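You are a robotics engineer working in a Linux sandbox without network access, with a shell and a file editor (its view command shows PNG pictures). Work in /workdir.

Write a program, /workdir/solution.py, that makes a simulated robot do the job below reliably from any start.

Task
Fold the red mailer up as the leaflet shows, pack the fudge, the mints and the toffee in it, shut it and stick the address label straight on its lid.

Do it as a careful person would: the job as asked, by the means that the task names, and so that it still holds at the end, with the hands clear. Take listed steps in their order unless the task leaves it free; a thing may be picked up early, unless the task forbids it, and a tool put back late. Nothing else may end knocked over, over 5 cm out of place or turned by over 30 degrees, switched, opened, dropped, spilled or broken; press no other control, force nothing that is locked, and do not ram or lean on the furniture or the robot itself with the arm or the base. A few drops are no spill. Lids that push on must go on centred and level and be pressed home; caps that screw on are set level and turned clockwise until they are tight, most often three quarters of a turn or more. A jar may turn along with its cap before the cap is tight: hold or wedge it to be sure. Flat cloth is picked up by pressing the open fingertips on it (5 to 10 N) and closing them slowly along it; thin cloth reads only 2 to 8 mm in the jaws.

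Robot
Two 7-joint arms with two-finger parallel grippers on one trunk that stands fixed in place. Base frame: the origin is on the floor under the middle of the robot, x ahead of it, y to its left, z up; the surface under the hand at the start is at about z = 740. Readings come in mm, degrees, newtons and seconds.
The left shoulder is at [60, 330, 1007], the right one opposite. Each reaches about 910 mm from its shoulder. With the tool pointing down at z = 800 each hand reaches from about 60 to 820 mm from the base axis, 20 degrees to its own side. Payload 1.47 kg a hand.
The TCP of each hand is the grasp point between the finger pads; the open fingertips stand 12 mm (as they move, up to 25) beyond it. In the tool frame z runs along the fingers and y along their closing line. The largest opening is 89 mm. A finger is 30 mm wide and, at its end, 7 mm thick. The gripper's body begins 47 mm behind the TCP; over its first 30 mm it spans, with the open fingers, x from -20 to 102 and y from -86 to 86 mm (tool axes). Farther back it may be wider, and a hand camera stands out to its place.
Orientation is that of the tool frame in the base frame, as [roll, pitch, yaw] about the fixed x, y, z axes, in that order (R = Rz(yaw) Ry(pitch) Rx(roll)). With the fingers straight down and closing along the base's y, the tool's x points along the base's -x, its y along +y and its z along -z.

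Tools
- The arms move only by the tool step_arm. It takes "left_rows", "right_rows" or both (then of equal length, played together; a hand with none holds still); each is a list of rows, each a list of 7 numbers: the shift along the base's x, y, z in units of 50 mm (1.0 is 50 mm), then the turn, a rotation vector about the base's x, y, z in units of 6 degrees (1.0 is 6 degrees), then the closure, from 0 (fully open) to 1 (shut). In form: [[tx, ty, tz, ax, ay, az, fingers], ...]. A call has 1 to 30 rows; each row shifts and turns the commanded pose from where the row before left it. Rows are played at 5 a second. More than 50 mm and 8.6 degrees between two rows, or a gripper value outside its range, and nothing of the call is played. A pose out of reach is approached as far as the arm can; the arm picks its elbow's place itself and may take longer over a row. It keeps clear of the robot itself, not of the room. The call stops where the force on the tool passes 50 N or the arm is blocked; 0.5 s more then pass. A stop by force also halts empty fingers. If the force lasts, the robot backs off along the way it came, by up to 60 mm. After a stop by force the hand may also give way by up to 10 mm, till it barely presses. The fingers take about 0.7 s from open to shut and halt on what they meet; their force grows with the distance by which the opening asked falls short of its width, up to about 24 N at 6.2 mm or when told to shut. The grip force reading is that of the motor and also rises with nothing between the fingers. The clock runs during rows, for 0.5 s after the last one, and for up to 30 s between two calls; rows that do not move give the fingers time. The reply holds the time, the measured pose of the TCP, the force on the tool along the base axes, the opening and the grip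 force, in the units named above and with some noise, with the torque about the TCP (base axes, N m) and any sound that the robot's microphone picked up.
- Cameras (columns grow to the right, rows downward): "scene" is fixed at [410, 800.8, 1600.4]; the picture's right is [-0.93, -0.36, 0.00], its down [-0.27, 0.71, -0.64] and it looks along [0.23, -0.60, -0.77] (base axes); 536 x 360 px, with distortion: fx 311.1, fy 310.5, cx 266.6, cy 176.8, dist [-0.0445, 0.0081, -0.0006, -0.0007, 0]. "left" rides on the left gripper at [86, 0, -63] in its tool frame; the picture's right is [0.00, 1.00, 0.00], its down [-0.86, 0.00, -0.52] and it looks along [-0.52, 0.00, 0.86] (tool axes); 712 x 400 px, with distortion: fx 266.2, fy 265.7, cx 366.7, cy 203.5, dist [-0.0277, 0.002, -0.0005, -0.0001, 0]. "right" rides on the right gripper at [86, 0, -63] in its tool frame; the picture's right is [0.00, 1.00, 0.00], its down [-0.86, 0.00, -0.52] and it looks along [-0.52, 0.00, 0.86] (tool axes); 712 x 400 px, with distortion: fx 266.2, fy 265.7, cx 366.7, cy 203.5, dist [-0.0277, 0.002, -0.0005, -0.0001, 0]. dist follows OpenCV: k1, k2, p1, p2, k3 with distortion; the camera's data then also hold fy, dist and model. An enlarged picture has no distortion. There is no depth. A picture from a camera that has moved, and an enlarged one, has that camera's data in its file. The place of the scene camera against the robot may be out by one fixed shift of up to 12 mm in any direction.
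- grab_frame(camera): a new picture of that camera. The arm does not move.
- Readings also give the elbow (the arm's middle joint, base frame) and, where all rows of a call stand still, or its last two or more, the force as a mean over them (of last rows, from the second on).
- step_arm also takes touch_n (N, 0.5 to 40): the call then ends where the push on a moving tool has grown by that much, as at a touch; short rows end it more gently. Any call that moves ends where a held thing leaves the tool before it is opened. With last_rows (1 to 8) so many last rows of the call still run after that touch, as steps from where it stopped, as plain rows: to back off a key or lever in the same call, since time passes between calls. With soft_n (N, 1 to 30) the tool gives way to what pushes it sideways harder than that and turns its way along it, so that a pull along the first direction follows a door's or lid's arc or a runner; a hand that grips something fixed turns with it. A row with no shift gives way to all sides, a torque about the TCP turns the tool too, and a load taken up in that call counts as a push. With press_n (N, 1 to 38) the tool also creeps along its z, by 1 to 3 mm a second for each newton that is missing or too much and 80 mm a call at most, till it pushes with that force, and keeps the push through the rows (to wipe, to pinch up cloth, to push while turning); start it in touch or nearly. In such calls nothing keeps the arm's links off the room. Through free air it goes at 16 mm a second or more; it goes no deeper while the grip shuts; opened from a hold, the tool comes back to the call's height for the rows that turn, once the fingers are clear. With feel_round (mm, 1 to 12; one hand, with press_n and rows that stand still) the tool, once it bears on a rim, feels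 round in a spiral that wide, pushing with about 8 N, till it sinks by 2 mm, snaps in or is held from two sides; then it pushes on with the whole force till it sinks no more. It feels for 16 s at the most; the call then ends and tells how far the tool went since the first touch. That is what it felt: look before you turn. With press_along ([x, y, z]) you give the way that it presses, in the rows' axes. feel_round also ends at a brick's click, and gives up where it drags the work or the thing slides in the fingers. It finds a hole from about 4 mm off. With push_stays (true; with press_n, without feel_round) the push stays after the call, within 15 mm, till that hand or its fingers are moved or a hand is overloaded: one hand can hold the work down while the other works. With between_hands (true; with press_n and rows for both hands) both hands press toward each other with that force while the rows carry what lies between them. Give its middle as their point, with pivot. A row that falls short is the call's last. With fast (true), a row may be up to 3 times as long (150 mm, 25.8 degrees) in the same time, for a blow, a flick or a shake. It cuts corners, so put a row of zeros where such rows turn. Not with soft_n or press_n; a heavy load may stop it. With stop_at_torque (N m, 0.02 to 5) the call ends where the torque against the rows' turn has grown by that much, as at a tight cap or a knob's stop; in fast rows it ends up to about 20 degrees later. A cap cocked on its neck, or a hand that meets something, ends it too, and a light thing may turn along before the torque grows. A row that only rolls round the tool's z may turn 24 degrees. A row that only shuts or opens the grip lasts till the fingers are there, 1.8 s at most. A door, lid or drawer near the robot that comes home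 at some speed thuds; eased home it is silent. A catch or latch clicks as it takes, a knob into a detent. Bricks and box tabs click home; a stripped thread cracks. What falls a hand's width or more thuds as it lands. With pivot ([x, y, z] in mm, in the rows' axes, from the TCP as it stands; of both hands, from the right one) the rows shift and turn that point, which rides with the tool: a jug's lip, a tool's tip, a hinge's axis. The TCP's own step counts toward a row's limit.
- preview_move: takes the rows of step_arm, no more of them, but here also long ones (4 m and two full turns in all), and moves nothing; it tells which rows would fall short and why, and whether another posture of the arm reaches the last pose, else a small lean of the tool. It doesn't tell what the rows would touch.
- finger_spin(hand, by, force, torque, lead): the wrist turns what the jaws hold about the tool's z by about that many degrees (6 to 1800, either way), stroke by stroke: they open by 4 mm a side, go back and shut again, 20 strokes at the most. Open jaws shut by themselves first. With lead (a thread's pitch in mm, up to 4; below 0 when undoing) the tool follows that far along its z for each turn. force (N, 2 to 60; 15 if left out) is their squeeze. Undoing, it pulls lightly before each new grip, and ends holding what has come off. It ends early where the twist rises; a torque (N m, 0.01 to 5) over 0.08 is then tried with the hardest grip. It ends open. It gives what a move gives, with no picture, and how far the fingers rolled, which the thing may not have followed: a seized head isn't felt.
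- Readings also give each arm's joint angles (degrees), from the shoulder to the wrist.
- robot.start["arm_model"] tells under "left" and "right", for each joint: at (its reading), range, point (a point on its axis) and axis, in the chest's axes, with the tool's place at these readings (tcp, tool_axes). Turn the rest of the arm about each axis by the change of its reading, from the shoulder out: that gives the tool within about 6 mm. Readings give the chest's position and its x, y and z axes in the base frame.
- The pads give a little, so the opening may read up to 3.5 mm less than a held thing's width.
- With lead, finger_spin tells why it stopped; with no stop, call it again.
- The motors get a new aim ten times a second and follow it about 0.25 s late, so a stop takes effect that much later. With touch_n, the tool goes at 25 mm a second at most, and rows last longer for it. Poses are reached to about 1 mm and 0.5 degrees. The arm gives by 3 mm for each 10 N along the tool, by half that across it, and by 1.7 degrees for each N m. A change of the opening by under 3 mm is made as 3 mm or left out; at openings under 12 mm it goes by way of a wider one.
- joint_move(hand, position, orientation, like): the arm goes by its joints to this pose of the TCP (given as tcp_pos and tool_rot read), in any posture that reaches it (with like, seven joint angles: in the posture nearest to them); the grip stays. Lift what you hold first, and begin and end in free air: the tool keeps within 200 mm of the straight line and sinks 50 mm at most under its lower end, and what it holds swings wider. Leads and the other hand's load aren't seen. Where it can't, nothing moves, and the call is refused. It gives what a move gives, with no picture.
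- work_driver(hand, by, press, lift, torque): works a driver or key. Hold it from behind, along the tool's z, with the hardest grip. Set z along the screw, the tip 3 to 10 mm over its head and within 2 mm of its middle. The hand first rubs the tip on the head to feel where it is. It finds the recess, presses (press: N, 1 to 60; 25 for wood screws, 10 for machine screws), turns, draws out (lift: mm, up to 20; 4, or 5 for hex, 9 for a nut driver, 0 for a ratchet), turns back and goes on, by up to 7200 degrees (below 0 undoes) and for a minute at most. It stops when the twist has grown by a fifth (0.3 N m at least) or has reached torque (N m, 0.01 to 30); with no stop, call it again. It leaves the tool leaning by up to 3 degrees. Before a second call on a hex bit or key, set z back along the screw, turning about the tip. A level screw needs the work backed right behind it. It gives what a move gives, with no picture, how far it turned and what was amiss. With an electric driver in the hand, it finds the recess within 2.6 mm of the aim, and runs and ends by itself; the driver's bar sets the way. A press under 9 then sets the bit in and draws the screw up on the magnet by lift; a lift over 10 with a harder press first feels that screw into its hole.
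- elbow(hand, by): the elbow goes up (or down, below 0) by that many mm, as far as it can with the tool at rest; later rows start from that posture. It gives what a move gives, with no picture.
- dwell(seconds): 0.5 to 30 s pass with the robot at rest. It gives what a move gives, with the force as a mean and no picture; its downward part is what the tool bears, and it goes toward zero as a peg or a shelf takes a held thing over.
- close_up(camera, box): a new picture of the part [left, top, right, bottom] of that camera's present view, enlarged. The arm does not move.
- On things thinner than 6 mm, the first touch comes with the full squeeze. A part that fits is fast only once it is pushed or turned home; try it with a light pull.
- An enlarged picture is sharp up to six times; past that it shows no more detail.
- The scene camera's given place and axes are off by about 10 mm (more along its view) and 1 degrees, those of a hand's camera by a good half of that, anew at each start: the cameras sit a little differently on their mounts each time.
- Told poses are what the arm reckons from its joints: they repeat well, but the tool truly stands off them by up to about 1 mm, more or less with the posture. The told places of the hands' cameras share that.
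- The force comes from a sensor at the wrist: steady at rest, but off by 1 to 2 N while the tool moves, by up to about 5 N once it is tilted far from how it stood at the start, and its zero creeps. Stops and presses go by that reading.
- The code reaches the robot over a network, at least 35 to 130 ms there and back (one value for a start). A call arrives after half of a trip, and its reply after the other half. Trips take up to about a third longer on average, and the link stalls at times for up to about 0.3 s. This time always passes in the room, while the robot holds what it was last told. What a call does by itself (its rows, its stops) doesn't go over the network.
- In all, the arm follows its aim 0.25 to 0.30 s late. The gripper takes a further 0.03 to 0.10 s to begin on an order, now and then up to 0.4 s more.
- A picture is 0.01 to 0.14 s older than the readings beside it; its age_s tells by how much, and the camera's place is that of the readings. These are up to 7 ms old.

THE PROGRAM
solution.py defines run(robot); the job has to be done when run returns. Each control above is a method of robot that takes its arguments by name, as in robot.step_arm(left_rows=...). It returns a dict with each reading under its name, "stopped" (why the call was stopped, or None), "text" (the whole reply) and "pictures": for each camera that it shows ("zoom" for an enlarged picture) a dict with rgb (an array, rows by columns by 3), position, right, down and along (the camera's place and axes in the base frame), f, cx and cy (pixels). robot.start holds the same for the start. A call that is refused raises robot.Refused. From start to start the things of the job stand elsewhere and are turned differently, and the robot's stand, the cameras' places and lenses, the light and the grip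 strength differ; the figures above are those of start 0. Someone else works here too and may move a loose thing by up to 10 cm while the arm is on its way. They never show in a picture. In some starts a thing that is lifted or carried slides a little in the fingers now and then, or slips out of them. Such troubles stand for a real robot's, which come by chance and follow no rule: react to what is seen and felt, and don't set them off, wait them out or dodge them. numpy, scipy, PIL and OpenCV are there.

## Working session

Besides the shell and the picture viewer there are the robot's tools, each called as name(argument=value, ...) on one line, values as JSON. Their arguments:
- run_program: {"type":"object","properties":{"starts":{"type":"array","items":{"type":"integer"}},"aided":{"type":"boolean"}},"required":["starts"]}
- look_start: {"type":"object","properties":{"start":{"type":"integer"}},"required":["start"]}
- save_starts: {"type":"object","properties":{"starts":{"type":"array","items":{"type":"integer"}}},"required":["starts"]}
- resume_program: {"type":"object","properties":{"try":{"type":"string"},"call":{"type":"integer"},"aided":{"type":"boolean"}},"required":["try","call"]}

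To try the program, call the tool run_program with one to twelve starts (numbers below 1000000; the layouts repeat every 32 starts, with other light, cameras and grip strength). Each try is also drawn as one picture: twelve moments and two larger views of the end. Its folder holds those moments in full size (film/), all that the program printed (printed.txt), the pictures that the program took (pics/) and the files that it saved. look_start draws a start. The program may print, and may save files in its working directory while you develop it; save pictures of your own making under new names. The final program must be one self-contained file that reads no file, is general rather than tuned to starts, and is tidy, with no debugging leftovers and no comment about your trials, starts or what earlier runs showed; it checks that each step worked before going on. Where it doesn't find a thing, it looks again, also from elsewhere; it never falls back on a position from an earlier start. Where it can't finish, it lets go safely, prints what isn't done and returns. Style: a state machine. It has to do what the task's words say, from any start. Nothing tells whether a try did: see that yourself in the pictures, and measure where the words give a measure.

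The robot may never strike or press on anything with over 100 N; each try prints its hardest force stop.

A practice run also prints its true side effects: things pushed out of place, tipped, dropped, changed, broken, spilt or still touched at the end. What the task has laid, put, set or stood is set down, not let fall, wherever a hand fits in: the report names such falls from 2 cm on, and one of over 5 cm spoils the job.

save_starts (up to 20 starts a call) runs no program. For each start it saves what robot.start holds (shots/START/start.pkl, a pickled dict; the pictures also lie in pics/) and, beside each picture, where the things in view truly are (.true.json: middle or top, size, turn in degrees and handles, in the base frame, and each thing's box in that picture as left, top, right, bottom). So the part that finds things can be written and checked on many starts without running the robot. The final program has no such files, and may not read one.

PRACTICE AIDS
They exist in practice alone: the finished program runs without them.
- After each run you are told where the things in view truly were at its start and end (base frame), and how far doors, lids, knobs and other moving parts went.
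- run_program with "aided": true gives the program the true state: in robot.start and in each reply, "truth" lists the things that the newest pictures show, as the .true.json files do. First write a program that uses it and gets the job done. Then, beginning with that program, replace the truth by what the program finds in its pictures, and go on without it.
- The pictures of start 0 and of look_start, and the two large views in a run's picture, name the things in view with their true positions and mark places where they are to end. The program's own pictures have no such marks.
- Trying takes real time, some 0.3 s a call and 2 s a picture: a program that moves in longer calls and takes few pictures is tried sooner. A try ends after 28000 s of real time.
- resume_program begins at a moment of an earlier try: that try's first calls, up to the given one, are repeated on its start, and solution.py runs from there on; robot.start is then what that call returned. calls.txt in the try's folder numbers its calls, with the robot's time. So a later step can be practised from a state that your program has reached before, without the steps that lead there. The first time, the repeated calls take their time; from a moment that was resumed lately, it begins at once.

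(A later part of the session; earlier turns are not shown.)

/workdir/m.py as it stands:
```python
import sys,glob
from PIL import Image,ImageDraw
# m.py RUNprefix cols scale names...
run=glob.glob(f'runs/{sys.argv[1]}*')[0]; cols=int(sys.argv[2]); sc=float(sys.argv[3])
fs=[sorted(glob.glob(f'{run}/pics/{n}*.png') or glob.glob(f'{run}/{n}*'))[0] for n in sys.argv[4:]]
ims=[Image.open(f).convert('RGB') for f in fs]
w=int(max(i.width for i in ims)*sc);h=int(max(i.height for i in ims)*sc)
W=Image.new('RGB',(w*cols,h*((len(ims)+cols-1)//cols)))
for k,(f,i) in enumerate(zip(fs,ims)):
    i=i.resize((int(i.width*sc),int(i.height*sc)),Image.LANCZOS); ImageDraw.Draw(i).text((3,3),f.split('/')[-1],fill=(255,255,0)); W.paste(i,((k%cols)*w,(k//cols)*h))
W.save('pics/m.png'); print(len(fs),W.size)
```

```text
truly, at the end (base frame, mm): address label middle [504.0, -22.0, 799.0], turned -90.0 degrees; red mailer right wall top middle [501.0, -100.0, 800.0], turned to 88.5 degrees (shut 90.0, open 0.0); red mailer left wall top middle [500.0, 101.0, 800.0], turned to 87.3 degrees (shut 90.0, open 0.0); red mailer right outer wall middle [501.0, -103.0, 771.0], turned to 89.5 degrees (shut 90.0, open 0.0); red mailer left outer wall middle [500.0, 104.0, 771.0], turned to 89.5 degrees (shut 90.0, open 0.0); red mailer right lid wing middle [501.0, -92.0, 776.0], turned to 90.2 degrees (shut 90.0, open 0.0); red mailer left lid wing middle [500.0, 92.0, 776.0], turned to 90.2 degrees (shut 90.0, open 0.0); red mailer right inner wall middle [501.0, -96.0, 771.0], turned to 90.8 degrees (shut 90.0, open 0.0); red mailer left inner wall middle [500.0, 97.0, 771.0], turned to 92.0 degrees (shut 90.0, open 0.0); red mailer lid middle [501.0, 0.0, 797.0], turned to 91.5 degrees (shut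 90.0, open 0.0); red mailer front wall middle [441.0, 0.0, 770.0], turned to 89.3 degrees (shut 90.0, open 0.0); red mailer tuck flap middle [444.0, 0.0, 769.0], turned to 88.0 degrees (shut 90.0, open 0.0); red mailer back wall middle [559.0, 1.0, 771.0], turned to 90.8 degrees (shut 90.0, open 0.0)
truly, parts that move: red mailer right front ear turns from 90 (shut) to 0 (open) degrees: -0 at the start, -69.8 to 172 on the way, 89.5 at the end; red mailer right inner wall turns from 90 (shut) to 0 (open) degrees: 0 at the start, 0 to 110.2 on the way, 90.8 at the end; red mailer right wall top turns from 90 (shut) to 0 (open) degrees: 0 at the start, 0 to 94.2 on the way, 88.5 at the end; red mailer right outer wall turns from 90 (shut) to 0 (open) degrees: -0 at the start, -0 to 90.4 on the way, 89.5 at the end; red mailer front wall turns from 90 (shut) to 0 (open) degrees: 0 at the start, -4.6 to 159 on the way, 89.3 at the end; red mailer right back ear turns from 90 (shut) to 0 (open) degrees: 0 at the start, -33.1 to 167.5 on the way, 89.5 at the end; red mailer left front ear turns from 90 (shut) to 0 (open) degrees: -0 at the start, -69.8 to 172 on the way, 89.5 at the end; red mailer back wall turns from 90 (shut) to 0 (open) degrees: -0 at the start, -0.6 to 150.7 on the way, 90.8 at the end
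0 0s survey
11 19s clear_table
21 38s clear_table
21 38s place_blank
     met[99, 100, 99, 99, 99] (503,1,-88) err(-0,-0,-0)
62 99s lift_lid
     met[93] (502,1,-87) err(-1,-1,0) back=43/44 lid=1/9
76 141s crease_back
     met[98] (494,-1,-89) err(0,-1,-0) back=85/85 lid=1/1 Lbe=-14/-14 Rbe=-14/-14
95 196s crease_front
     met[95] (491,1,-92) err(-0,-0,-0) front=84/84 Lfe=-33/-33 Rfe=-33/-33
116 253s fold_ears
     met[84, 95] (512,0,-90) err(-1,-1,-0) Rfe=90/90 Rbe=90/87
142 319s fold_ears
     met[93] (513,1,-90) err(-0,-0,-0) Lfe=90/91 Lbe=89/88
165 382s fold_side
     met[93] (513,0,-90) err(0,-1,-0) front=89/90 Louter=90/90 Ltop=86/88 Linner=94/91
196 454s fold_side
     met[91] (514,1,-90) err(0,0,0) Router=90/90 Rtop=86/89 Rinner=94/91
231 534s pack
     met[93] (514,1,-90) err(0,-0,0)
250 576s pack
     met[93] (514,1,-90) err(0,-0,0)
274 623s pack
     met[90] (514,1,-90) err(0,-0,0)
293 663s fold_wing
     met[92] (515,-0,-89) err(0,-0,1) Rwing=80/90
309 707s fold_wing
     met[86] (516,0,-89) err(-1,0,-0) Lwing=90/90
325 751s shut_lid
     met[94] (505,-0,-90) err(-0,-0,0) back=91/91 lid=90/91 flap=74/88
345 805s stick_label
     met[99] (505,-1,-90) err(5,-1,0)
377 874s check_label
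     met[82] (500,-1,-90) err(0,-1,0)
The mailer is packed, shut and labelled.
end 381 880.8

start 13: the program ran to its end; ended at 808 s after 366 calls; force stops 0; side effects: none; picture: runs/063_start13/film.png
truly, at the start (base frame, mm): red mailer middle [452.0, -81.0, 741.0], turned -65.0 degrees; fudge middle [346.0, 251.0, 749.0], turned -127.0 degrees; red mailer inside top [456.0, -80.0, 743.0], turned -65.0 degrees; mints middle [472.0, 269.0, 749.0], turned 32.0 degrees; toffee middle [407.0, -344.0, 749.0], turned 140.0 degrees; address label middle [551.0, -350.0, 810.0], turned -54.0 degrees; label stand middle [558.0, -345.0, 775.0], turned -54.0 degrees; red mailer right front ear middle [427.0, -232.0, 741.0], turned to -0.0 degrees (shut 90.0, open 0.0); red mailer right inner wall middle [535.0, -260.0, 741.0], turned to 0.0 degrees (shut 90.0, open 0.0); red mailer right wall top middle [522.0, -231.0, 741.0], turned to 0.0 degrees (shut 90.0, open 0.0); red mailer right outer wall middle [508.0, -201.0, 741.0], turned to -0.0 degrees (shut 90.0, open 0.0); red mailer left wall top middle [382.0, 68.0, 741.0], turned to 0.0 degrees (shut 90.0, open 0.0); red mailer left outer wall middle [396.0, 39.0, 741.0], turned to -0.0 degrees (shut 90.0, open 0.0); red mailer left inner wall middle [369.0, 97.0, 741.0], turned to 0.0 degrees (shut 90.0, open 0.0); red mailer left back ear middle [477.0, 70.0, 741.0], turned to 0.0 degrees (shut 90.0, open 0.0); red mailer left front ear middle [320.0, -4.0, 741.0], turned to -0.0 degrees (shut 90.0, open 0.0)
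truly, at the end (base frame, mm): address label middle [437.0, 9.0, 799.0], turned -93.0 degrees; red mailer left wall top middle [440.0, 130.0, 800.0], turned to 88.3 degrees (shut 90.0, open 0.0); red mailer left outer wall middle [440.0, 133.0, 771.0], turned to 89.5 degrees (shut 90.0, open 0.0); red mailer left lid wing middle [440.0, 121.0, 776.0], turned to 90.1 degrees (shut 90.0, open 0.0); red mailer left inner wall middle [440.0, 126.0, 771.0], turned to 91.0 degrees (shut 90.0, open 0.0); red mailer right wall top middle [429.0, -71.0, 799.0], turned to 90.7 degrees (shut 90.0, open 0.0); label stand middle [558.0, -345.0, 775.0], turned -54.0 degrees; red mailer right outer wall middle [429.0, -74.0, 771.0], turned to 89.5 degrees (shut 90.0, open 0.0); red mailer right lid wing middle [430.0, -62.0, 776.0], turned to 90.0 degrees (shut 90.0, open 0.0); red mailer right inner wall middle [430.0, -67.0, 771.0], turned to 88.6 degrees (shut 90.0, open 0.0); red mailer lid middle [435.0, 29.0, 797.0], turned to 91.5 degrees (shut 90.0, open 0.0); red mailer front wall middle [375.0, 33.0, 770.0], turned to 89.3 degrees (shut 90.0, open 0.0); red mailer tuck flap middle [379.0, 32.0, 769.0], turned to 88.0 degrees (shut 90.0, open 0.0); red mailer back wall middle [493.0, 26.0, 771.0], turned to 90.8 degrees (shut 90.0, open 0.0)
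truly, parts that move: red mailer right front ear turns from 90 (shut) to 0 (open) degrees: -0 at the start, -75.3 to 172 on the way, 89.5 at the end; red mailer right inner wall turns from 90 (shut) to 0 (open) degrees: 0 at the start, 0 to 100.4 on the way, 88.6 at the end; red mailer right wall top turns from 90 (shut) to 0 (open) degrees: 0 at the start, 0 to 93.6 on the way, 90.7 at the end; red mailer right outer wall turns from 90 (shut) to 0 (open) degrees: -0 at the start, -0 to 90.5 on the way, 89.5 at the end; red mailer left wall top turns from 90 (shut) to 0 (open) degrees: 0 at the start, -0.5 to 88.9 on the way, 88.3 at the end; red mailer left outer wall turns from 90 (shut) to 0 (open) degrees: -0 at the start, -0.1 to 90.4 on the way, 89.5 at the end; red mailer left inner wall turns from 90 (shut) to 0 (open) degrees: 0 at the start, 0 to 105.3 on the way, 91 at the end; red mailer left back ear turns from 90 (shut) to 0 (open) degrees: 0 at the start, -38.3 to 169.9 on the way, 89.5 at the end
0 0s survey
9 10s clear_table
19 30s clear_table
29 45s clear_table
29 45s place_blank
     met[94, 97, 98, 96] (358,-1,-88) err(-0,-0,0)
59 88s lift_lid
     met[88] (355,-1,-87) err(0,0,-1) back=43/44 lid=1/9
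75 133s crease_back
     met[93] (347,-2,-89) err(-0,-0,-0) back=86/86 lid=1/1 Lbe=-19/-17 Rbe=-17/-17
90 171s crease_front
     met[89] (344,-0,-92) err(0,-0,-0) front=85/85 Lfe=-36/-36 Rfe=-35/-36
109 222s fold_ears
     met[81, 87] (436,30,-90) err(0,0,-0) Rfe=89/90 Rbe=89/87
135 287s fold_ears
     met[87] (437,30,-91) err(1,0,-1) Lfe=90/90 Lbe=89/88
158 351s fold_side
     met[83] (439,30,-91) err(1,1,-0) Louter=90/90 Ltop=86/89 Linner=94/91
192 425s fold_side
     met[85] (439,28,-92) err(-0,-1,0) Router=90/90 Rtop=86/91 Rinner=94/88
220 489s pack
     met[86] (439,28,-92) err(-0,-0,0)
239 528s pack
     met[89] (439,28,-92) err(0,-1,0)
263 574s pack
     met[87] (439,28,-92) err(0,-1,-0)
282 611s fold_wing
     met[85] (442,29,-92) err(-0,-0,-0) Rwing=75/90
298 652s fold_wing
     met[80] (442,28,-93) err(0,-1,-1) Lwing=74/90
314 693s shut_lid
     met[97] (440,28,-93) err(-0,-1,-0) front=91/89 back=90/91 lid=89/91 flap=88/88
332 744s stick_label
     met[95] (440,28,-93) err(5,-1,-0)
362 802s check_label
     met[95] (435,29,-93) err(-0,-0,-0)
The mailer is packed, shut and labelled.
end 366 808.4

start 17: the program ran to its end; ended at 814 s after 360 calls; force stops 0; side effects: none; picture: runs/063_start17/film.png
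truly, at the start (base frame, mm): red mailer middle [414.0, 116.0, 741.0], turned -118.0 degrees; fudge middle [415.0, 533.0, 749.0], turned -53.0 degrees; red mailer inside top [418.0, 114.0, 743.0], turned -118.0 degrees; mints middle [584.0, 361.0, 749.0], turned -72.0 degrees; toffee middle [428.0, -277.0, 749.0], turned -135.0 degrees; address label middle [550.0, -248.0, 810.0], turned -80.0 degrees; red mailer left inner wall middle [506.0, 290.0, 741.0], turned to 0.0 degrees (shut 90.0, open 0.0); red mailer left wall top middle [491.0, 261.0, 741.0], turned to 0.0 degrees (shut 90.0, open 0.0); red mailer left front ear middle [396.0, 268.0, 741.0], turned to -0.0 degrees (shut 90.0, open 0.0); red mailer left outer wall middle [476.0, 233.0, 741.0], turned to -0.0 degrees (shut 90.0, open 0.0); red mailer right back ear middle [432.0, -36.0, 741.0], turned to 0.0 degrees (shut 90.0, open 0.0); red mailer right lid wing middle [517.0, -67.0, 741.0], turned to 0.0 degrees (shut 90.0, open 0.0); red mailer right outer wall middle [352.0, -2.0, 741.0], turned to -0.0 degrees (shut 90.0, open 0.0); red mailer right wall top middle [337.0, -30.0, 741.0], turned to 0.0 degrees (shut 90.0, open 0.0); red mailer right inner wall middle [322.0, -58.0, 741.0], turned to 0.0 degrees (shut 90.0, open 0.0); red mailer left back ear middle [550.0, 187.0, 741.0], turned to 0.0 degrees (shut 90.0, open 0.0)
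truly, at the end (base frame, mm): address label middle [416.0, 71.0, 799.0], turned -88.0 degrees; red mailer left wall top middle [414.0, 189.0, 799.0], turned to 90.5 degrees (shut 90.0, open 0.0); red mailer left lid wing middle [414.0, 181.0, 776.0], turned to 90.0 degrees (shut 90.0, open 0.0); red mailer left outer wall middle [413.0, 193.0, 771.0], turned to 89.5 degrees (shut 90.0, open 0.0); red mailer left inner wall middle [414.0, 186.0, 771.0], turned to 88.8 degrees (shut 90.0, open 0.0); red mailer lid middle [418.0, 89.0, 797.0], turned to 91.5 degrees (shut 90.0, open 0.0); label stand middle [559.0, -246.0, 775.0], turned -80.0 degrees; red mailer front wall middle [358.0, 87.0, 770.0], turned to 89.3 degrees (shut 90.0, open 0.0); red mailer tuck flap middle [361.0, 87.0, 769.0], turned to 88.0 degrees (shut 90.0, open 0.0); red mailer back wall middle [476.0, 91.0, 771.0], turned to 90.8 degrees (shut 90.0, open 0.0); red mailer right wall top middle [421.0, -11.0, 800.0], turned to 88.2 degrees (shut 90.0, open 0.0); red mailer right outer wall middle [421.0, -14.0, 771.0], turned to 89.5 degrees (shut 90.0, open 0.0); red mailer right lid wing middle [421.0, -3.0, 776.0], turned to 89.8 degrees (shut 90.0, open 0.0); red mailer right inner wall middle [421.0, -7.0, 771.0], turned to 91.1 degrees (shut 90.0, open 0.0)
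truly, parts that move: red mailer left inner wall turns from 90 (shut) to 0 (open) degrees: 0 at the start, 0 to 101.1 on the way, 88.8 at the end; red mailer left wall top turns from 90 (shut) to 0 (open) degrees: 0 at the start, 0 to 90.9 on the way, 90.5 at the end; red mailer left front ear turns from 90 (shut) to 0 (open) degrees: -0 at the start, -76.6 to 172 on the way, 89.5 at the end; red mailer left outer wall turns from 90 (shut) to 0 (open) degrees: -0 at the start, -0 to 90.5 on the way, 89.5 at the end; red mailer right back ear turns from 90 (shut) to 0 (open) degrees: 0 at the start, -35.4 to 168 on the way, 89.5 at the end; red mailer right lid wing turns from 90 (shut) to 0 (open) degrees: 0 at the start, 0 to 172 on the way, 89.8 at the end; red mailer right outer wall turns from 90 (shut) to 0 (open) degrees: -0 at the start, -0.1 to 90.4 on the way, 89.5 at the end; red mailer right wall top turns from 90 (shut) to 0 (open) degrees: 0 at the start, -0.5 to 95.1 on the way, 88.2 at the end
0 0s survey
9 10s clear_table
9 10s place_blank
     met[87, 90, 93, 89] (356,2,-92) err(-0,-0,0)
43 69s lift_lid
     met[83] (354,1,-93) err(1,0,0) back=43/44
59 114s crease_back
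     met[90] (344,3,-90) err(0,0,-0) back=85/85 Lbe=-16/-16 Rbe=-18/-16
78 164s crease_front
     met[88] (341,2,-87) err(0,-1,-0) front=85/85 Lfe=-37/-36 Rfe=-37/-36
97 214s fold_ears
     met[76, 89] (424,91,-90) err(-0,-0,0) Rfe=90/90 Rbe=89/87
123 280s fold_ears
     met[87] (425,88,-90) err(1,-2,0) Lfe=89/90 Lbe=89/87
148 344s fold_side
     met[88] (426,88,-90) err(1,-2,0) Louter=90/90 Ltop=86/91 Linner=94/88
179 415s fold_side
     met[91] (430,88,-89) err(0,-2,0) Router=90/90 Rtop=86/88 Rinner=94/91
214 491s pack
     met[90] (430,89,-89) err(0,-1,0)
231 529s pack
     met[89] (430,89,-89) err(0,-1,0)
255 575s pack
     met[89] (430,89,-89) err(-0,-1,0)
272 610s fold_wing
     met[86] (432,89,-88) err(1,-1,-0) Rwing=84/90
288 651s fold_wing
     met[87] (434,89,-88) err(1,-1,-0) Lwing=76/90
306 697s shut_lid
     met[97] (421,88,-88) err(0,-1,0) front=91/89 back=90/91 lid=89/91 flap=74/88
326 749s stick_label
     met[98] (421,89,-88) err(4,0,0)
356 807s check_label
     met[98] (418,89,-88) err(1,-0,0)
The mailer is packed, shut and labelled.
end 360 814.1

start 18: the program ran to its end; ended at 886 s after 388 calls; force stops 0; side effects: none; picture: runs/063_start18/film.png
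truly, at the start (base frame, mm): red mailer middle [520.0, 41.0, 741.0], turned -116.0 degrees; fudge middle [670.0, 250.0, 749.0], turned -27.0 degrees; red mailer inside top [523.0, 39.0, 743.0], turned -116.0 degrees; mints middle [476.0, 449.0, 749.0], turned 121.0 degrees; toffee middle [629.0, -434.0, 749.0], turned -47.0 degrees; address label middle [695.0, -230.0, 810.0], turned -74.0 degrees; red mailer right inner wall middle [435.0, -136.0, 741.0], turned to 0.0 degrees (shut 90.0, open 0.0); red mailer right wall top middle [448.0, -108.0, 741.0], turned to 0.0 degrees (shut 90.0, open 0.0); red mailer right front ear middle [387.0, -35.0, 741.0], turned to -0.0 degrees (shut 90.0, open 0.0); red mailer left front ear middle [496.0, 192.0, 741.0], turned to -0.0 degrees (shut 90.0, open 0.0); red mailer right outer wall middle [462.0, -78.0, 741.0], turned to -0.0 degrees (shut 90.0, open 0.0); red mailer front wall middle [441.0, 79.0, 741.0], turned to 0.0 degrees (shut 90.0, open 0.0); red mailer left outer wall middle [577.0, 161.0, 741.0], turned to -0.0 degrees (shut 90.0, open 0.0); red mailer right back ear middle [543.0, -110.0, 741.0], turned to 0.0 degrees (shut 90.0, open 0.0); red mailer left wall top middle [591.0, 190.0, 741.0], turned to 0.0 degrees (shut 90.0, open 0.0); red mailer left inner wall middle [605.0, 218.0, 741.0], turned to 0.0 degrees (shut 90.0, open 0.0)
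truly, at the end (base frame, mm): address label middle [460.0, -64.0, 799.0], turned -87.0 degrees; red mailer right wall top middle [463.0, -142.0, 800.0], turned to 89.1 degrees (shut 90.0, open 0.0); red mailer right outer wall middle [463.0, -145.0, 771.0], turned to 89.5 degrees (shut 90.0, open 0.0); red mailer right lid wing middle [463.0, -134.0, 776.0], turned to 90.2 degrees (shut 90.0, open 0.0); red mailer right inner wall middle [463.0, -138.0, 771.0], turned to 90.2 degrees (shut 90.0, open 0.0); red mailer left wall top middle [453.0, 58.0, 800.0], turned to 90.3 degrees (shut 90.0, open 0.0); red mailer lid middle [459.0, -42.0, 797.0], turned to 91.5 degrees (shut 90.0, open 0.0); red mailer left outer wall middle [453.0, 62.0, 771.0], turned to 89.5 degrees (shut 90.0, open 0.0); red mailer left lid wing middle [454.0, 50.0, 776.0], turned to 90.0 degrees (shut 90.0, open 0.0); red mailer left inner wall middle [454.0, 54.0, 771.0], turned to 88.9 degrees (shut 90.0, open 0.0); red mailer front wall middle [399.0, -45.0, 770.0], turned to 89.3 degrees (shut 90.0, open 0.0); red mailer tuck flap middle [402.0, -44.0, 769.0], turned to 88.0 degrees (shut 90.0, open 0.0); red mailer back wall middle [517.0, -39.0, 771.0], turned to 90.8 degrees (shut 90.0, open 0.0); label stand middle [704.0, -227.0, 775.0], turned -74.0 degrees
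truly, parts that move: red mailer right inner wall turns from 90 (shut) to 0 (open) degrees: 0 at the start, 0 to 109.6 on the way, 90.2 at the end; red mailer right wall top turns from 90 (shut) to 0 (open) degrees: 0 at the start, -0.5 to 97.1 on the way, 89.1 at the end; red mailer right front ear turns from 90 (shut) to 0 (open) degrees: -0 at the start, -75.7 to 172 on the way, 89.5 at the end; red mailer left front ear turns from 90 (shut) to 0 (open) degrees: -0 at the start, -75.7 to 172 on the way, 89.5 at the end; red mailer right outer wall turns from 90 (shut) to 0 (open) degrees: -0 at the start, -0.1 to 90.4 on the way, 89.5 at the end; red mailer front wall turns from 90 (shut) to 0 (open) degrees: 0 at the start, -4.3 to 160.5 on the way, 89.3 at the end; red mailer left outer wall turns from 90 (shut) to 0 (open) degrees: -0 at the start, -0 to 90.5 on the way, 89.5 at the end; red mailer right back ear turns from 90 (shut) to 0 (open) degrees: 0 at the start, -42.8 to 171.2 on the way, 89.5 at the end
0 0s survey
21 42s clear_table
33 66s clear_table
33 66s place_blank
     met[99, 99, 99, 99, 99] (452,-1,-91) err(1,0,0)
74 126s lift_lid
     met[91] (450,-1,-92) err(1,-0,-0) back=43/44
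88 168s crease_back
     met[97] (446,-0,-91) err(1,-0,0) back=87/87 Lbe=-21/-22 Rbe=-22/-22
107 221s crease_front
     met[97] (441,-1,-88) err(1,-0,0) front=85/86 Lfe=-37/-36 Rfe=-36/-36
128 277s fold_ears
     met[83, 97] (463,-39,-89) err(1,-0,1) Rfe=90/90 Rbe=89/89
154 342s fold_ears
     met[97] (463,-39,-89) err(0,-1,1) Lfe=89/91 Lbe=90/88
177 405s fold_side
     met[92] (466,-39,-89) err(1,-1,1) Louter=90/90 Ltop=86/91 Linner=94/89
210 481s fold_side
     met[93] (469,-40,-89) err(1,-1,0) Router=90/90 Rtop=86/89 Rinner=94/90
245 560s pack
     met[96] (468,-40,-89) err(0,-0,0)
263 599s pack
     met[96] (468,-41,-89) err(0,-1,0)
287 646s pack
     met[95] (468,-40,-89) err(0,-1,0)
304 682s fold_wing
     met[93] (472,-41,-88) err(1,-1,1) Rwing=76/90
320 726s fold_wing
     met[93] (474,-41,-88) err(0,-1,0) Lwing=96/90
336 770s shut_lid
     met[96] (465,-41,-87) err(1,-0,1) front=91/89 lid=89/91 flap=74/88
354 818s stick_label
     met[98] (464,-43,-88) err(6,-1,-1)
384 879s check_label
     met[85] (459,-42,-87) err(1,-0,-0)
The mailer is packed, shut and labelled.
end 388 885.7

start 14: the program ran to its end; ended at 933 s after 418 calls; force stops 0; side effects: none; picture: runs/063_start14/film.png
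truly, at the start (base frame, mm): red mailer middle [530.0, -134.0, 741.0], turned 145.0 degrees; fudge middle [424.0, 160.0, 749.0], turned 177.0 degrees; red mailer inside top [528.0, -137.0, 743.0], turned 145.0 degrees; mints middle [663.0, 190.0, 749.0], turned 35.0 degrees; toffee middle [507.0, -533.0, 749.0], turned 74.0 degrees; address label middle [678.0, -417.0, 810.0], turned -128.0 degrees; red mailer tuck flap middle [382.0, -344.0, 741.0], turned to -0.0 degrees (shut 90.0, open 0.0); red mailer lid middle [430.0, -277.0, 741.0], turned to -0.0 degrees (shut 90.0, open 0.0); red mailer left lid wing middle [522.0, -343.0, 741.0], turned to 0.0 degrees (shut 90.0, open 0.0); red mailer right lid wing middle [336.0, -212.0, 741.0], turned to 0.0 degrees (shut 90.0, open 0.0); red mailer back wall middle [480.0, -206.0, 741.0], turned to -0.0 degrees (shut 90.0, open 0.0); red mailer right inner wall middle [370.0, -21.0, 741.0], turned to 0.0 degrees (shut 90.0, open 0.0); red mailer right wall top middle [396.0, -39.0, 741.0], turned to 0.0 degrees (shut 90.0, open 0.0); red mailer right front ear middle [478.0, 9.0, 741.0], turned to -0.0 degrees (shut 90.0, open 0.0); red mailer left back ear middle [583.0, -278.0, 741.0], turned to 0.0 degrees (shut 90.0, open 0.0); red mailer right outer wall middle [422.0, -58.0, 741.0], turned to -0.0 degrees (shut 90.0, open 0.0)
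truly, at the end (base frame, mm): address label middle [385.0, -19.0, 799.0], turned -92.0 degrees; red mailer right wall top middle [387.0, -101.0, 800.0], turned to 89.7 degrees (shut 90.0, open 0.0); red mailer left wall top middle [394.0, 99.0, 800.0], turned to 88.4 degrees (shut 90.0, open 0.0); red mailer right outer wall middle [387.0, -104.0, 771.0], turned to 89.5 degrees (shut 90.0, open 0.0); red mailer left outer wall middle [395.0, 103.0, 771.0], turned to 89.5 degrees (shut 90.0, open 0.0); red mailer right lid wing middle [388.0, -93.0, 776.0], turned to 89.9 degrees (shut 90.0, open 0.0); red mailer left lid wing middle [395.0, 91.0, 776.0], turned to 90.3 degrees (shut 90.0, open 0.0); red mailer right inner wall middle [388.0, -97.0, 771.0], turned to 89.6 degrees (shut 90.0, open 0.0); red mailer left inner wall middle [394.0, 95.0, 771.0], turned to 90.9 degrees (shut 90.0, open 0.0); red mailer lid middle [392.0, -1.0, 797.0], turned to 91.5 degrees (shut 90.0, open 0.0); red mailer back wall middle [449.0, -3.0, 771.0], turned to 90.8 degrees (shut 90.0, open 0.0); red mailer front wall middle [332.0, 1.0, 770.0], turned to 89.3 degrees (shut 90.0, open 0.0); red mailer tuck flap middle [335.0, 1.0, 769.0], turned to 88.0 degrees (shut 90.0, open 0.0); label stand middle [685.0, -423.0, 775.0], turned -128.0 degrees
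truly, parts that move: red mailer tuck flap turns from 90 (shut) to 0 (open) degrees: -0 at the start, -1 to 99 on the way, 88 at the end; red mailer lid turns from 90 (shut) to 0 (open) degrees: -0 at the start, -0.3 to 91.5 on the way, 91.5 at the end; red mailer left lid wing turns from 90 (shut) to 0 (open) degrees: 0 at the start, 0 to 172 on the way, 90.3 at the end; red mailer right lid wing turns from 90 (shut) to 0 (open) degrees: 0 at the start, 0 to 172 on the way, 89.9 at the end; red mailer back wall turns from 90 (shut) to 0 (open) degrees: -0 at the start, -1.2 to 152.6 on the way, 90.8 at the end; red mailer right inner wall turns from 90 (shut) to 0 (open) degrees: 0 at the start, 0 to 109.9 on the way, 89.6 at the end; red mailer right wall top turns from 90 (shut) to 0 (open) degrees: 0 at the start, -0.5 to 95 on the way, 89.7 at the end; red mailer right front ear turns from 90 (shut) to 0 (open) degrees: -0 at the start, -76.3 to 172 on the way, 89.5 at the end
0 0s survey
11 16s clear_table
21 38s clear_table
21 38s place_blank
     met[98, 96, 95, 94, 95, 96, 93, 94, 93] (404,-1,-91) err(0,-1,-0)
104 179s lift_lid
     met[85] (402,-2,-93) err(0,-1,-0) back=44/44
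118 220s crease_back
     met[92] (396,0,-91) err(-0,-1,-0) back=86/86 Lbe=-20/-18 Rbe=-18/-18
137 272s crease_front
     met[91] (394,-1,-89) err(-0,-0,-1) front=85/85 Lfe=-37/-36 Rfe=-36/-36
158 327s fold_ears
     met[91] (394,-2,-89) err(0,-1,-0) Rfe=89/91 Rbe=89/87
181 390s fold_ears
     met[88] (394,-2,-89) err(-0,-1,-0) Lfe=90/90 Lbe=90/89
204 451s fold_side
     met[82] (393,-2,-90) err(1,-0,-1) Louter=90/90 Ltop=86/89 Linner=94/91
237 526s fold_side
     met[84] (396,-3,-90) err(-0,-1,-1) Router=90/90 Rtop=86/90 Rinner=94/90
272 605s pack
     met[84] (396,-4,-90) err(-0,-1,-1)
291 644s pack
     met[80] (396,-4,-90) err(-0,-1,-1)
313 688s pack
     met[79] (396,-4,-90) err(-0,-1,-1)
332 728s fold_wing
     met[76] (398,-3,-91) err(-0,-1,-1) Rwing=82/90
348 770s fold_wing
     met[75] (400,-2,-91) err(-0,-1,-0) Lwing=91/90
364 811s shut_lid
     met[94] (392,-1,-92) err(-0,-1,0) front=91/89 back=90/91 lid=89/91 flap=88/88
384 866s stick_label
     met[95] (392,-1,-92) err(1,-0,-0)
414 926s check_label
     met[96] (391,-2,-92) err(-0,-1,-0)
The mailer is packed, shut and labelled.
end 418 933.3

start 28: the program ran to its end; ended at 820 s after 362 calls; force stops 0; side effects: none; picture: runs/063_start28/film.png
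truly, at the start (base frame, mm): red mailer middle [552.0, 88.0, 741.0], turned -99.0 degrees; fudge middle [599.0, 371.0, 749.0], turned 62.0 degrees; red mailer inside top [556.0, 88.0, 743.0], turned -99.0 degrees; mints middle [439.0, 373.0, 749.0], turned 116.0 degrees; toffee middle [562.0, -316.0, 749.0], turned 132.0 degrees; address label middle [699.0, -251.0, 810.0], turned -123.0 degrees; red mailer right inner wall middle [520.0, -106.0, 741.0], turned to 0.0 degrees (shut 90.0, open 0.0); red mailer right wall top middle [525.0, -74.0, 741.0], turned to 0.0 degrees (shut 90.0, open 0.0); red mailer right front ear middle [446.0, -22.0, 741.0], turned to -0.0 degrees (shut 90.0, open 0.0); red mailer right outer wall middle [531.0, -42.0, 741.0], turned to -0.0 degrees (shut 90.0, open 0.0); red mailer left front ear middle [488.0, 227.0, 741.0], turned to -0.0 degrees (shut 90.0, open 0.0); red mailer left outer wall middle [574.0, 219.0, 741.0], turned to -0.0 degrees (shut 90.0, open 0.0); red mailer left wall top middle [579.0, 251.0, 741.0], turned to 0.0 degrees (shut 90.0, open 0.0); red mailer left inner wall middle [585.0, 282.0, 741.0], turned to 0.0 degrees (shut 90.0, open 0.0); red mailer right back ear middle [617.0, -50.0, 741.0], turned to 0.0 degrees (shut 90.0, open 0.0); red mailer front wall middle [466.0, 103.0, 741.0], turned to 0.0 degrees (shut 90.0, open 0.0)
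truly, at the end (base frame, mm): address label middle [464.0, -19.0, 799.0], turned -89.0 degrees; red mailer left wall top middle [462.0, 99.0, 800.0], turned to 85.1 degrees (shut 90.0, open 0.0); red mailer right wall top middle [466.0, -101.0, 800.0], turned to 89.0 degrees (shut 90.0, open 0.0); red mailer right outer wall middle [466.0, -105.0, 771.0], turned to 89.5 degrees (shut 90.0, open 0.0); red mailer left outer wall middle [462.0, 103.0, 771.0], turned to 89.5 degrees (shut 90.0, open 0.0); red mailer right lid wing middle [466.0, -93.0, 776.0], turned to 90.0 degrees (shut 90.0, open 0.0); red mailer left lid wing middle [463.0, 91.0, 776.0], turned to 90.0 degrees (shut 90.0, open 0.0); red mailer left inner wall middle [462.0, 95.0, 772.0], turned to 94.1 degrees (shut 90.0, open 0.0); red mailer right inner wall middle [466.0, -97.0, 771.0], turned to 90.3 degrees (shut 90.0, open 0.0); red mailer lid middle [465.0, -1.0, 797.0], turned to 91.5 degrees (shut 90.0, open 0.0); red mailer front wall middle [405.0, -2.0, 770.0], turned to 89.3 degrees (shut 90.0, open 0.0); red mailer tuck flap middle [408.0, -2.0, 769.0], turned to 88.0 degrees (shut 90.0, open 0.0); red mailer back wall middle [523.0, 0.0, 771.0], turned to 90.8 degrees (shut 90.0, open 0.0); label stand middle [707.0, -256.0, 775.0], turned -123.0 degrees
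truly, parts that move: red mailer right inner wall turns from 90 (shut) to 0 (open) degrees: 0 at the start, 0 to 110.4 on the way, 90.3 at the end; red mailer right wall top turns from 90 (shut) to 0 (open) degrees: 0 at the start, -0.5 to 95.2 on the way, 89 at the end; red mailer right front ear turns from 90 (shut) to 0 (open) degrees: -0 at the start, -74.6 to 172 on the way, 89.5 at the end; red mailer right outer wall turns from 90 (shut) to 0 (open) degrees: -0 at the start, -0.1 to 90.4 on the way, 89.5 at the end; red mailer left front ear turns from 90 (shut) to 0 (open) degrees: -0 at the start, -74.6 to 172 on the way, 89.5 at the end; red mailer left outer wall turns from 90 (shut) to 0 (open) degrees: -0 at the start, -0 to 90.4 on the way, 89.5 at the end; red mailer left wall top turns from 90 (shut) to 0 (open) degrees: 0 at the start, -0.1 to 86.7 on the way, 85.1 at the end; red mailer left inner wall turns from 90 (shut) to 0 (open) degrees: 0 at the start, 0 to 109.6 on the way, 94.1 at the end
0 0s survey
9 10s clear_table
19 28s clear_table
19 28s place_blank
     met[99, 96, 98, 97] (454,1,-91) err(1,1,0)
49 70s lift_lid
     met[88] (453,-0,-92) err(1,-0,-0) back=43/44
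63 112s crease_back
     met[91] (444,1,-90) err(1,0,0) back=85/85 Lbe=-15/-15 Rbe=-17/-15
82 164s crease_front
     met[85] (439,2,-93) err(1,-1,0) front=85/85 Lfe=-35/-35 Rfe=-36/-35
101 216s fold_ears
     met[70, 90] (463,-0,-90) err(1,-0,-0) Rfe=90/90 Rbe=90/87
127 282s fold_ears
     met[82] (464,-1,-90) err(0,-1,-0) Lfe=90/91 Lbe=90/86
150 346s fold_side
     met[80] (466,-1,-90) err(-0,-1,-0) Louter=90/90 Ltop=86/85 Linner=94/94
183 421s fold_side
     met[85] (471,-1,-90) err(1,-1,0) Router=90/90 Rtop=86/89 Rinner=94/90
218 499s pack
     met[86] (471,-1,-90) err(1,-0,0)
237 540s pack
     met[82] (471,-1,-90) err(1,0,0)
259 583s pack
     met[82] (471,-1,-90) err(1,-0,0)
276 618s fold_wing
     met[76] (471,0,-89) err(0,0,1) Rwing=106/90
292 661s fold_wing
     met[70] (474,-0,-89) err(0,-0,-0) back=88/90 Lwing=102/90
308 704s shut_lid
     met[95] (467,-0,-89) err(-0,1,-0) front=90/89 lid=89/91 flap=74/88
328 755s stick_label
     met[93] (467,0,-89) err(3,1,-0)
358 813s check_label
     met[94] (464,-1,-89) err(0,-0,-0)
The mailer is packed, shut and labelled.
end 362 820.0
```

```bash
cd /workdir && sed -n 196,232p runs/063_start9/log.txt | cut -c1-200 | sed 's/fold_side:[0-9]* //; s/step_ //; s/\. / /g; s/\.\]/]/g; s/  */ /g'; echo ...; sed -n 256,284p runs/063_start9/log.txt | cut -c1-200 | sed 's/fold_side:[0-9]* //; s/step_ //; s/\. / /g; s/\.\]/]/g; s/  */ /g'; ls runs/063_start9/pics | grep png | tr '\n' ' '
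```

```text
196 437s hold_in_place:1475 grip:1245 start:1210 bring:327 |l [-80 -64 110] F[ 0 -0 0] g36.1
197 441s hold_in_place:1475 grip:1246 |l [-50 -61 22] F[ 0 -1 0] g36.1
198 444s hold_in_place:1475 grip:1248 |l [-50 -59 21] F[-0 -1 3] g2.8
199 445s roll_side:1533 start:1210 bring:323 |r [259 -24 320] F[ 1 -1 -0] g88.8
200 451s joint roll_side:1533 start:1210 bring:324 repose:334 |r [259 -25 320] F[ 1 -0 0] g88.8
201 454s roll_side:1533 start:1210 bring:327 |r [259 -15 60] F[ 2 -1 -1] g0.0
202 455s roll_side:1534 |l [-52 -59 25] F[ 1 -0 0] g3.1 |r [244 -14 10] F[ 2 -1 -1] g0.0
203 457s roll_side:1535 |l [-50 -58 25] F[-5 -3 13] g2.8 |r [203 -15 38] F[ 2 -0 -1] g0.0
204 460s roll_side:1536 |r [143 -12 106] F[ 0 -0 0] g61.9
205 464s roll_side:1537 |r [ 88 -11 51] F[ 1 -1 0] g61.9
206 468s |r [100 -8 11] F[ 1 -1 0] g15.1
207 470s latch:1544 |r [100 -8 11] F[ 0 -0 1] g3.1
208 471s latch:1545 jaws:298 |r [101 -7 10] F[ 1 -0 0] g12.9
209 473s latch:1546 |r [100 22 34] F[ 1 -1 1] g12.9
210 474s latch:1547 jaws:298 |r [100 22 34] F[ 1 -1 1] g10.1
211 477s latch:1548 press:302 |r [99 22 19] F[ 4 -2 9] g10.1
212 478s latch:1549 |r [99 22 19] F[ 5 -1 16] g14.8
213 482s latch:1544 |r [100 -10 9] F[-1 -0 0] g3.1
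214 483s latch:1545 jaws:298 |r [101 -10 9] F[ 1 -0 1] g12.9
215 485s latch:1546 |r [101 20 33] F[ 1 -0 1] g12.9
216 486s latch:1547 jaws:298 |r [102 20 32] F[ 1 -1 1] g10.1
217 489s latch:1548 press:302 |r [100 20 19] F[ 4 -2 13] g10.1
218 490s latch:1549 |r [100 20 19] F[ 6 -2 19] g14.8
219 493s latch:1544 |r [101 -10 10] F[-2 0 0] g3.1
220 494s latch:1545 jaws:298 |r [102 -11 9] F[ 1 -1 1] g12.9
221 497s latch:1546 |r [101 20 33] F[ 1 -1 1] g12.9
222 498s latch:1547 jaws:298 |r [101 19 33] F[ 1 -1 1] g10.4
223 501s latch:1548 press:302 |r [101 19 20] F[ 5 -2 13] g10.4
224 502s latch:1549 |r [101 20 20] F[ 8 -3 19] g15.1
225 505s latch:1544 |r [101 -10 10] F[-2 0 0] g3.1
226 506s latch:1545 jaws:298 |r [102 -11 10] F[ 1 -1 0] g12.9
227 509s latch:1546 |r [102 19 33] F[ 1 -1 1] g12.9
228 510s latch:1547 jaws:298 |r [102 19 33] F[ 1 -1 1] g10.1
229 513s latch:1548 press:302 |r [100 19 20] F[ 5 -3 13] g10.1
230 514s latch:1549 |r [100 19 20] F[ 5 -3 19] g14.8
231 517s latch:1544 |r [101 -10 10] F[-2 -1 0] g3.1
232 518s latch:1545 jaws:298 |r [102 -10 9] F[ 1 -1 0] g12.9
...
256 564s |r [113 -43 130] F[ 1 -1 1] g26.3
257 566s let_go_front:1484 jaws:298 |l [-50 -59 20] F[ 0 -0 0] g30.0
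258 567s let_go_front:1485 |l [-81 -59 110] F[ 0 -0 0] g30.0
259 567s grab_ watch:1143 view:1132 right
260 570s watch:1147 look:1135 bring:323 |r [262 -27 320] F[ 1 -1 -0] g26.3
261 576s joint watch:1147 look:1135 bring:324 repose:334 |r [260 -25 320] F[ 1 -1 -0] g26.3
262 578s watch:1147 look:1135 bring:327 |l [-190 -1 210] F[-0 -0 0] g88.5 |r [190 1 211] F[ 1 -0 -1] g88.8
263 578s grab_ watch:1147 look:1136 view:1132 left
264 578s grab_ watch:1147 look:1136 view:1132 right
265 581s hold_in_place:1475 grip:1245 start:1210 bring:327 |l [-80 -63 109] F[ 0 -0 0] g35.6
266 586s hold_in_place:1475 grip:1246 |l [-51 -60 22] F[0 0 0] g35.6
267 588s hold_in_place:1475 grip:1248 |l [-50 -58 21] F[-1 -1 3] g2.8
268 590s roll_side:1533 start:1210 bring:323 |r [259 -25 320] F[ 1 -0 0] g88.8
269 596s joint roll_side:1533 start:1210 bring:324 repose:334 |r [258 -24 320] F[ 1 -0 0] g88.8
270 598s roll_side:1533 start:1210 bring:327 |r [259 -15 60] F[ 2 -1 -0] g0.0
271 599s roll_side:1534 |l [-52 -58 26] F[-0 -0 1] g2.8 |r [245 -14 10] F[ 2 -1 -0] g0.0
272 601s roll_side:1535 |l [-50 -58 21] F[-1 -1 1] g3.1 |r [204 -14 38] F[ 3 -0 -1] g0.0
273 605s roll_side:1536 |r [144 -12 106] F[ 2 -1 1] g61.6
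274 608s roll_side:1537 |r [ 87 -12 51] F[ 1 -1 2] g61.9
275 613s |r [94 -8 20] F[-4 -3 21] g22.4
276 614s latch:1544 |r [94 -8 20] F[-4 -4 22] g22.1
277 616s latch:1545 jaws:298 |r [100 -8 11] F[-1 -1 0] g13.7 NOTE heard: click, click
278 619s latch:1546 |r [100 22 34] F[-1 -2 1] g13.7
279 620s latch:1547 jaws:298 |r [99 22 34] F[-2 -2 1] g9.5
280 622s latch:1548 press:302 |r [99 22 24] F[-0 -2 11] g9.5
281 624s latch:1549 |r [99 22 23] F[ 1 -3 16] g15.7
282 626s latch:1551 press:302 |r [98 22 23] F[ 2 -4 21] g15.7
283 627s |r [103 19 32] F[ 1 -1 1] g26.3
284 629s |r [113 -43 129] F[ 1 -1 0] g26.3
000_left.png 000_right.png 000_scene.png 002_left.png 003_right.png 006_left.png 007_right.png 009_left.png 010_right.png 013_left.png 023_left.png 026_left.png 027_right.png 039_left.png 040_right.png 050_left.png 051_right.png 061_left.png 062_right.png 072_left.png 073_right.png 093_left.png 094_right.png 117_left.png 118_right.png 139_left.png 140_right.png 147_right.png 169_left.png 170_right.png 196_left.png 197_right.png 228_left.png 232_left.png 233_right.png 302_right.png 307_left.png 308_right.png 332_right.png 336_left.png 337_right.png 342_left.png 352_left.png 357_left.png 358_right.png 360_right.png 370_right.png 380_left.png 381_right.png 385_left.png 395_left.png 400_left.png 401_right.png 417_left.png 418_right.png 433_left.png 434_right.png 455_left.png 456_right.png 460_right.png 467_right.png 469_left.png 489_left.png 490_right.png 
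```

```bash
cd /workdir && python3 m.py 063_start9 2 1 232 233 307 308; grep -h "roll_side:1535" runs/063_*/log.txt | cut -c1-200 | sed 's/fold_side:[0-9]* //; s/step_ //; s/\. / /g; s/\.\]/]/g; s/  */ /g'; grep -h "roll_side:152[5-7]" runs/062_*/log.txt | grep "|l.*|r" | cut -c1-200 | sed 's/fold_side:[0-9]* //; s/step_ //; s/\. / /g; s/\.\]/]/g; s/  */ /g' | grep 1526
```

```text
4 (1424, 800)
174 388s roll_side:1535 |l [-203 -15 39] F[-0 0 -0] g0.0 |r [ 50 -59 20] F[ 3 -1 8] g3.2
209 465s roll_side:1535 |l [-50 -59 20] F[-3 -2 7] g2.9 |r [203 -15 38] F[ 2 1 -2] g0.0
176 413s roll_side:1535 |l [-203 -15 38] F[-2 -1 -2] g0.0 |r [ 50 -58 21] F[ 0 -1 2] g2.7
204 479s roll_side:1535 |l [-50 -58 21] F[-2 -1 5] g2.7 |r [203 -15 38] F[-0 -1 -0] g0.0
171 384s roll_side:1535 |l [-204 -16 38] F[-1 -0 -0] g0.0 |r [ 50 -59 20] F[0 0 3] g2.8
200 449s roll_side:1535 |l [-50 -59 21] F[-0 -1 4] g2.8 |r [203 -15 38] F[0 0 0] g0.0
217 486s roll_side:1535 |l [-203 -15 38] F[-1 1 -1] g0.0 |r [ 50 -60 20] F[ 0 0 -0] g2.6
245 551s roll_side:1535 |l [-50 -59 20] F[-0 -0 4] g2.6 |r [203 -15 37] F[-0 1 -1] g0.0
159 374s roll_side:1535 |l [-204 -15 38] F[-0 -0 -1] g0.0 |r [ 49 -59 21] F[1 1 2] g2.9
187 439s roll_side:1535 |l [-51 -59 21] F[-0 0 1] g2.9 |r [203 -15 38] F[ 0 1 -0] g0.0
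190 440s roll_side:1535 |l [-203 -15 38] F[-0 0 -1] g0.0 |r [ 50 -58 20] F[2 1 2] g2.8
218 506s roll_side:1535 |l [-50 -59 21] F[ 0 -1 2] g2.8 |r [204 -15 38] F[2 3 1] g0.0
163 380s roll_side:1535 |l [-203 -14 38] F[-0 -0 -0] g0.0 |r [ 50 -58 20] F[ 1 -1 2] g2.8
191 445s roll_side:1535 |l [-50 -58 21] F[-0 -0 4] g2.8 |r [203 -15 38] F[-0 -0 -1] g0.0
167 372s roll_side:1535 |l [-203 -15 38] F[-1 -0 -0] g0.0 |r [ 50 -58 20] F[ 1 -0 2] g2.8
195 437s roll_side:1535 |l [-50 -58 20] F[-2 -2 5] g3.2 |r [204 -15 38] F[-0 0 0] g0.0
179 401s roll_side:1535 |l [-203 -15 37] F[ 3 -0 -2] g0.0 |r [ 50 -59 20] F[ 1 -0 0] g3.3
207 465s roll_side:1535 |l [-50 -59 21] F[ 1 -1 1] g2.9 |r [203 -15 38] F[ 0 -0 -0] g0.0
175 392s roll_side:1535 |l [-203 -15 38] F[ 0 -0 -1] g0.0 |r [ 50 -59 20] F[ 2 -1 2] g2.8
203 457s roll_side:1535 |l [-50 -58 25] F[-5 -3 13] g2.8 |r [203 -15 38] F[ 2 -0 -1] g0.0
272 601s roll_side:1535 |l [-50 -58 21] F[-1 -1 1] g3.1 |r [204 -14 38] F[ 3 -0 -1] g0.0
183 402s roll_side:1526 |l [-203 -14 38] F[-0 0 -2] g0.0 |r [ 50 -59 20] F[1 0 2] g3.2
213 471s roll_side:1526 |l [-51 -59 21] F[-1 0 3] g2.9 |r [204 -15 38] F[ 1 -0 -1] g0.0
203 455s roll_side:1526 |l [-203 -15 38] F[-1 0 -1] g0.0 |r [ 51 -57 20] F[-0 1 -0] g2.6
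232 520s roll_side:1526 |l [-50 -59 21] F[-2 -1 5] g3.3 |r [204 -15 37] F[ 0 1 -1] g0.0
209 472s roll_side:1526 |l [-204 -16 39] F[-1 -0 -1] g0.0 |r [ 49 -59 19] F[1 0 1] g2.7
237 537s roll_side:1526 |l [-50 -59 20] F[-2 -2 4] g3.1 |r [204 -14 38] F[ 2 1 -0] g0.0
160 356s roll_side:1526 |l [-204 -15 38] F[-1 1 -1] g0.0 |r [ 50 -59 21] F[0 0 3] g2.8
188 420s roll_side:1526 |l [-49 -59 20] F[-4 -3 11] g2.8 |r [204 -15 38] F[0 0 0] g0.0
166 366s roll_side:1526 |l [-203 -15 37] F[-0 0 -1] g0.0 |r [ 50 -59 20] F[0 0 2] g2.9
200 441s roll_side:1526 |l [-50 -59 21] F[-1 -0 1] g2.9 |r [203 -15 38] F[ 0 -0 -2] g0.0
152 363s roll_side:1526 |l [-203 -15 38] F[-1 -0 -0] g0.0 |r [ 49 -59 20] F[-1 -0 4] g2.8
199 464s roll_side:1526 |l [-49 -59 21] F[-1 0 3] g2.8 |r [203 -15 38] F[-0 -1 -1] g0.0
172 369s roll_side:1526 |l [-203 -15 38] F[-2 -0 0] g0.0 |r [ 50 -58 20] F[1 1 2] g2.7
218 467s roll_side:1526 |l [-50 -59 20] F[-1 -0 3] g2.7 |r [204 -15 37] F[-1 1 -2] g0.0
160 370s roll_side:1526 |l [-203 -14 38] F[-1 0 -1] g0.0 |r [ 50 -59 20] F[ 1 -0 1] g2.9
188 435s roll_side:1526 |l [-50 -58 21] F[-1 0 3] g2.9 |r [203 -15 38] F[ 1 -1 -1] g0.0
```

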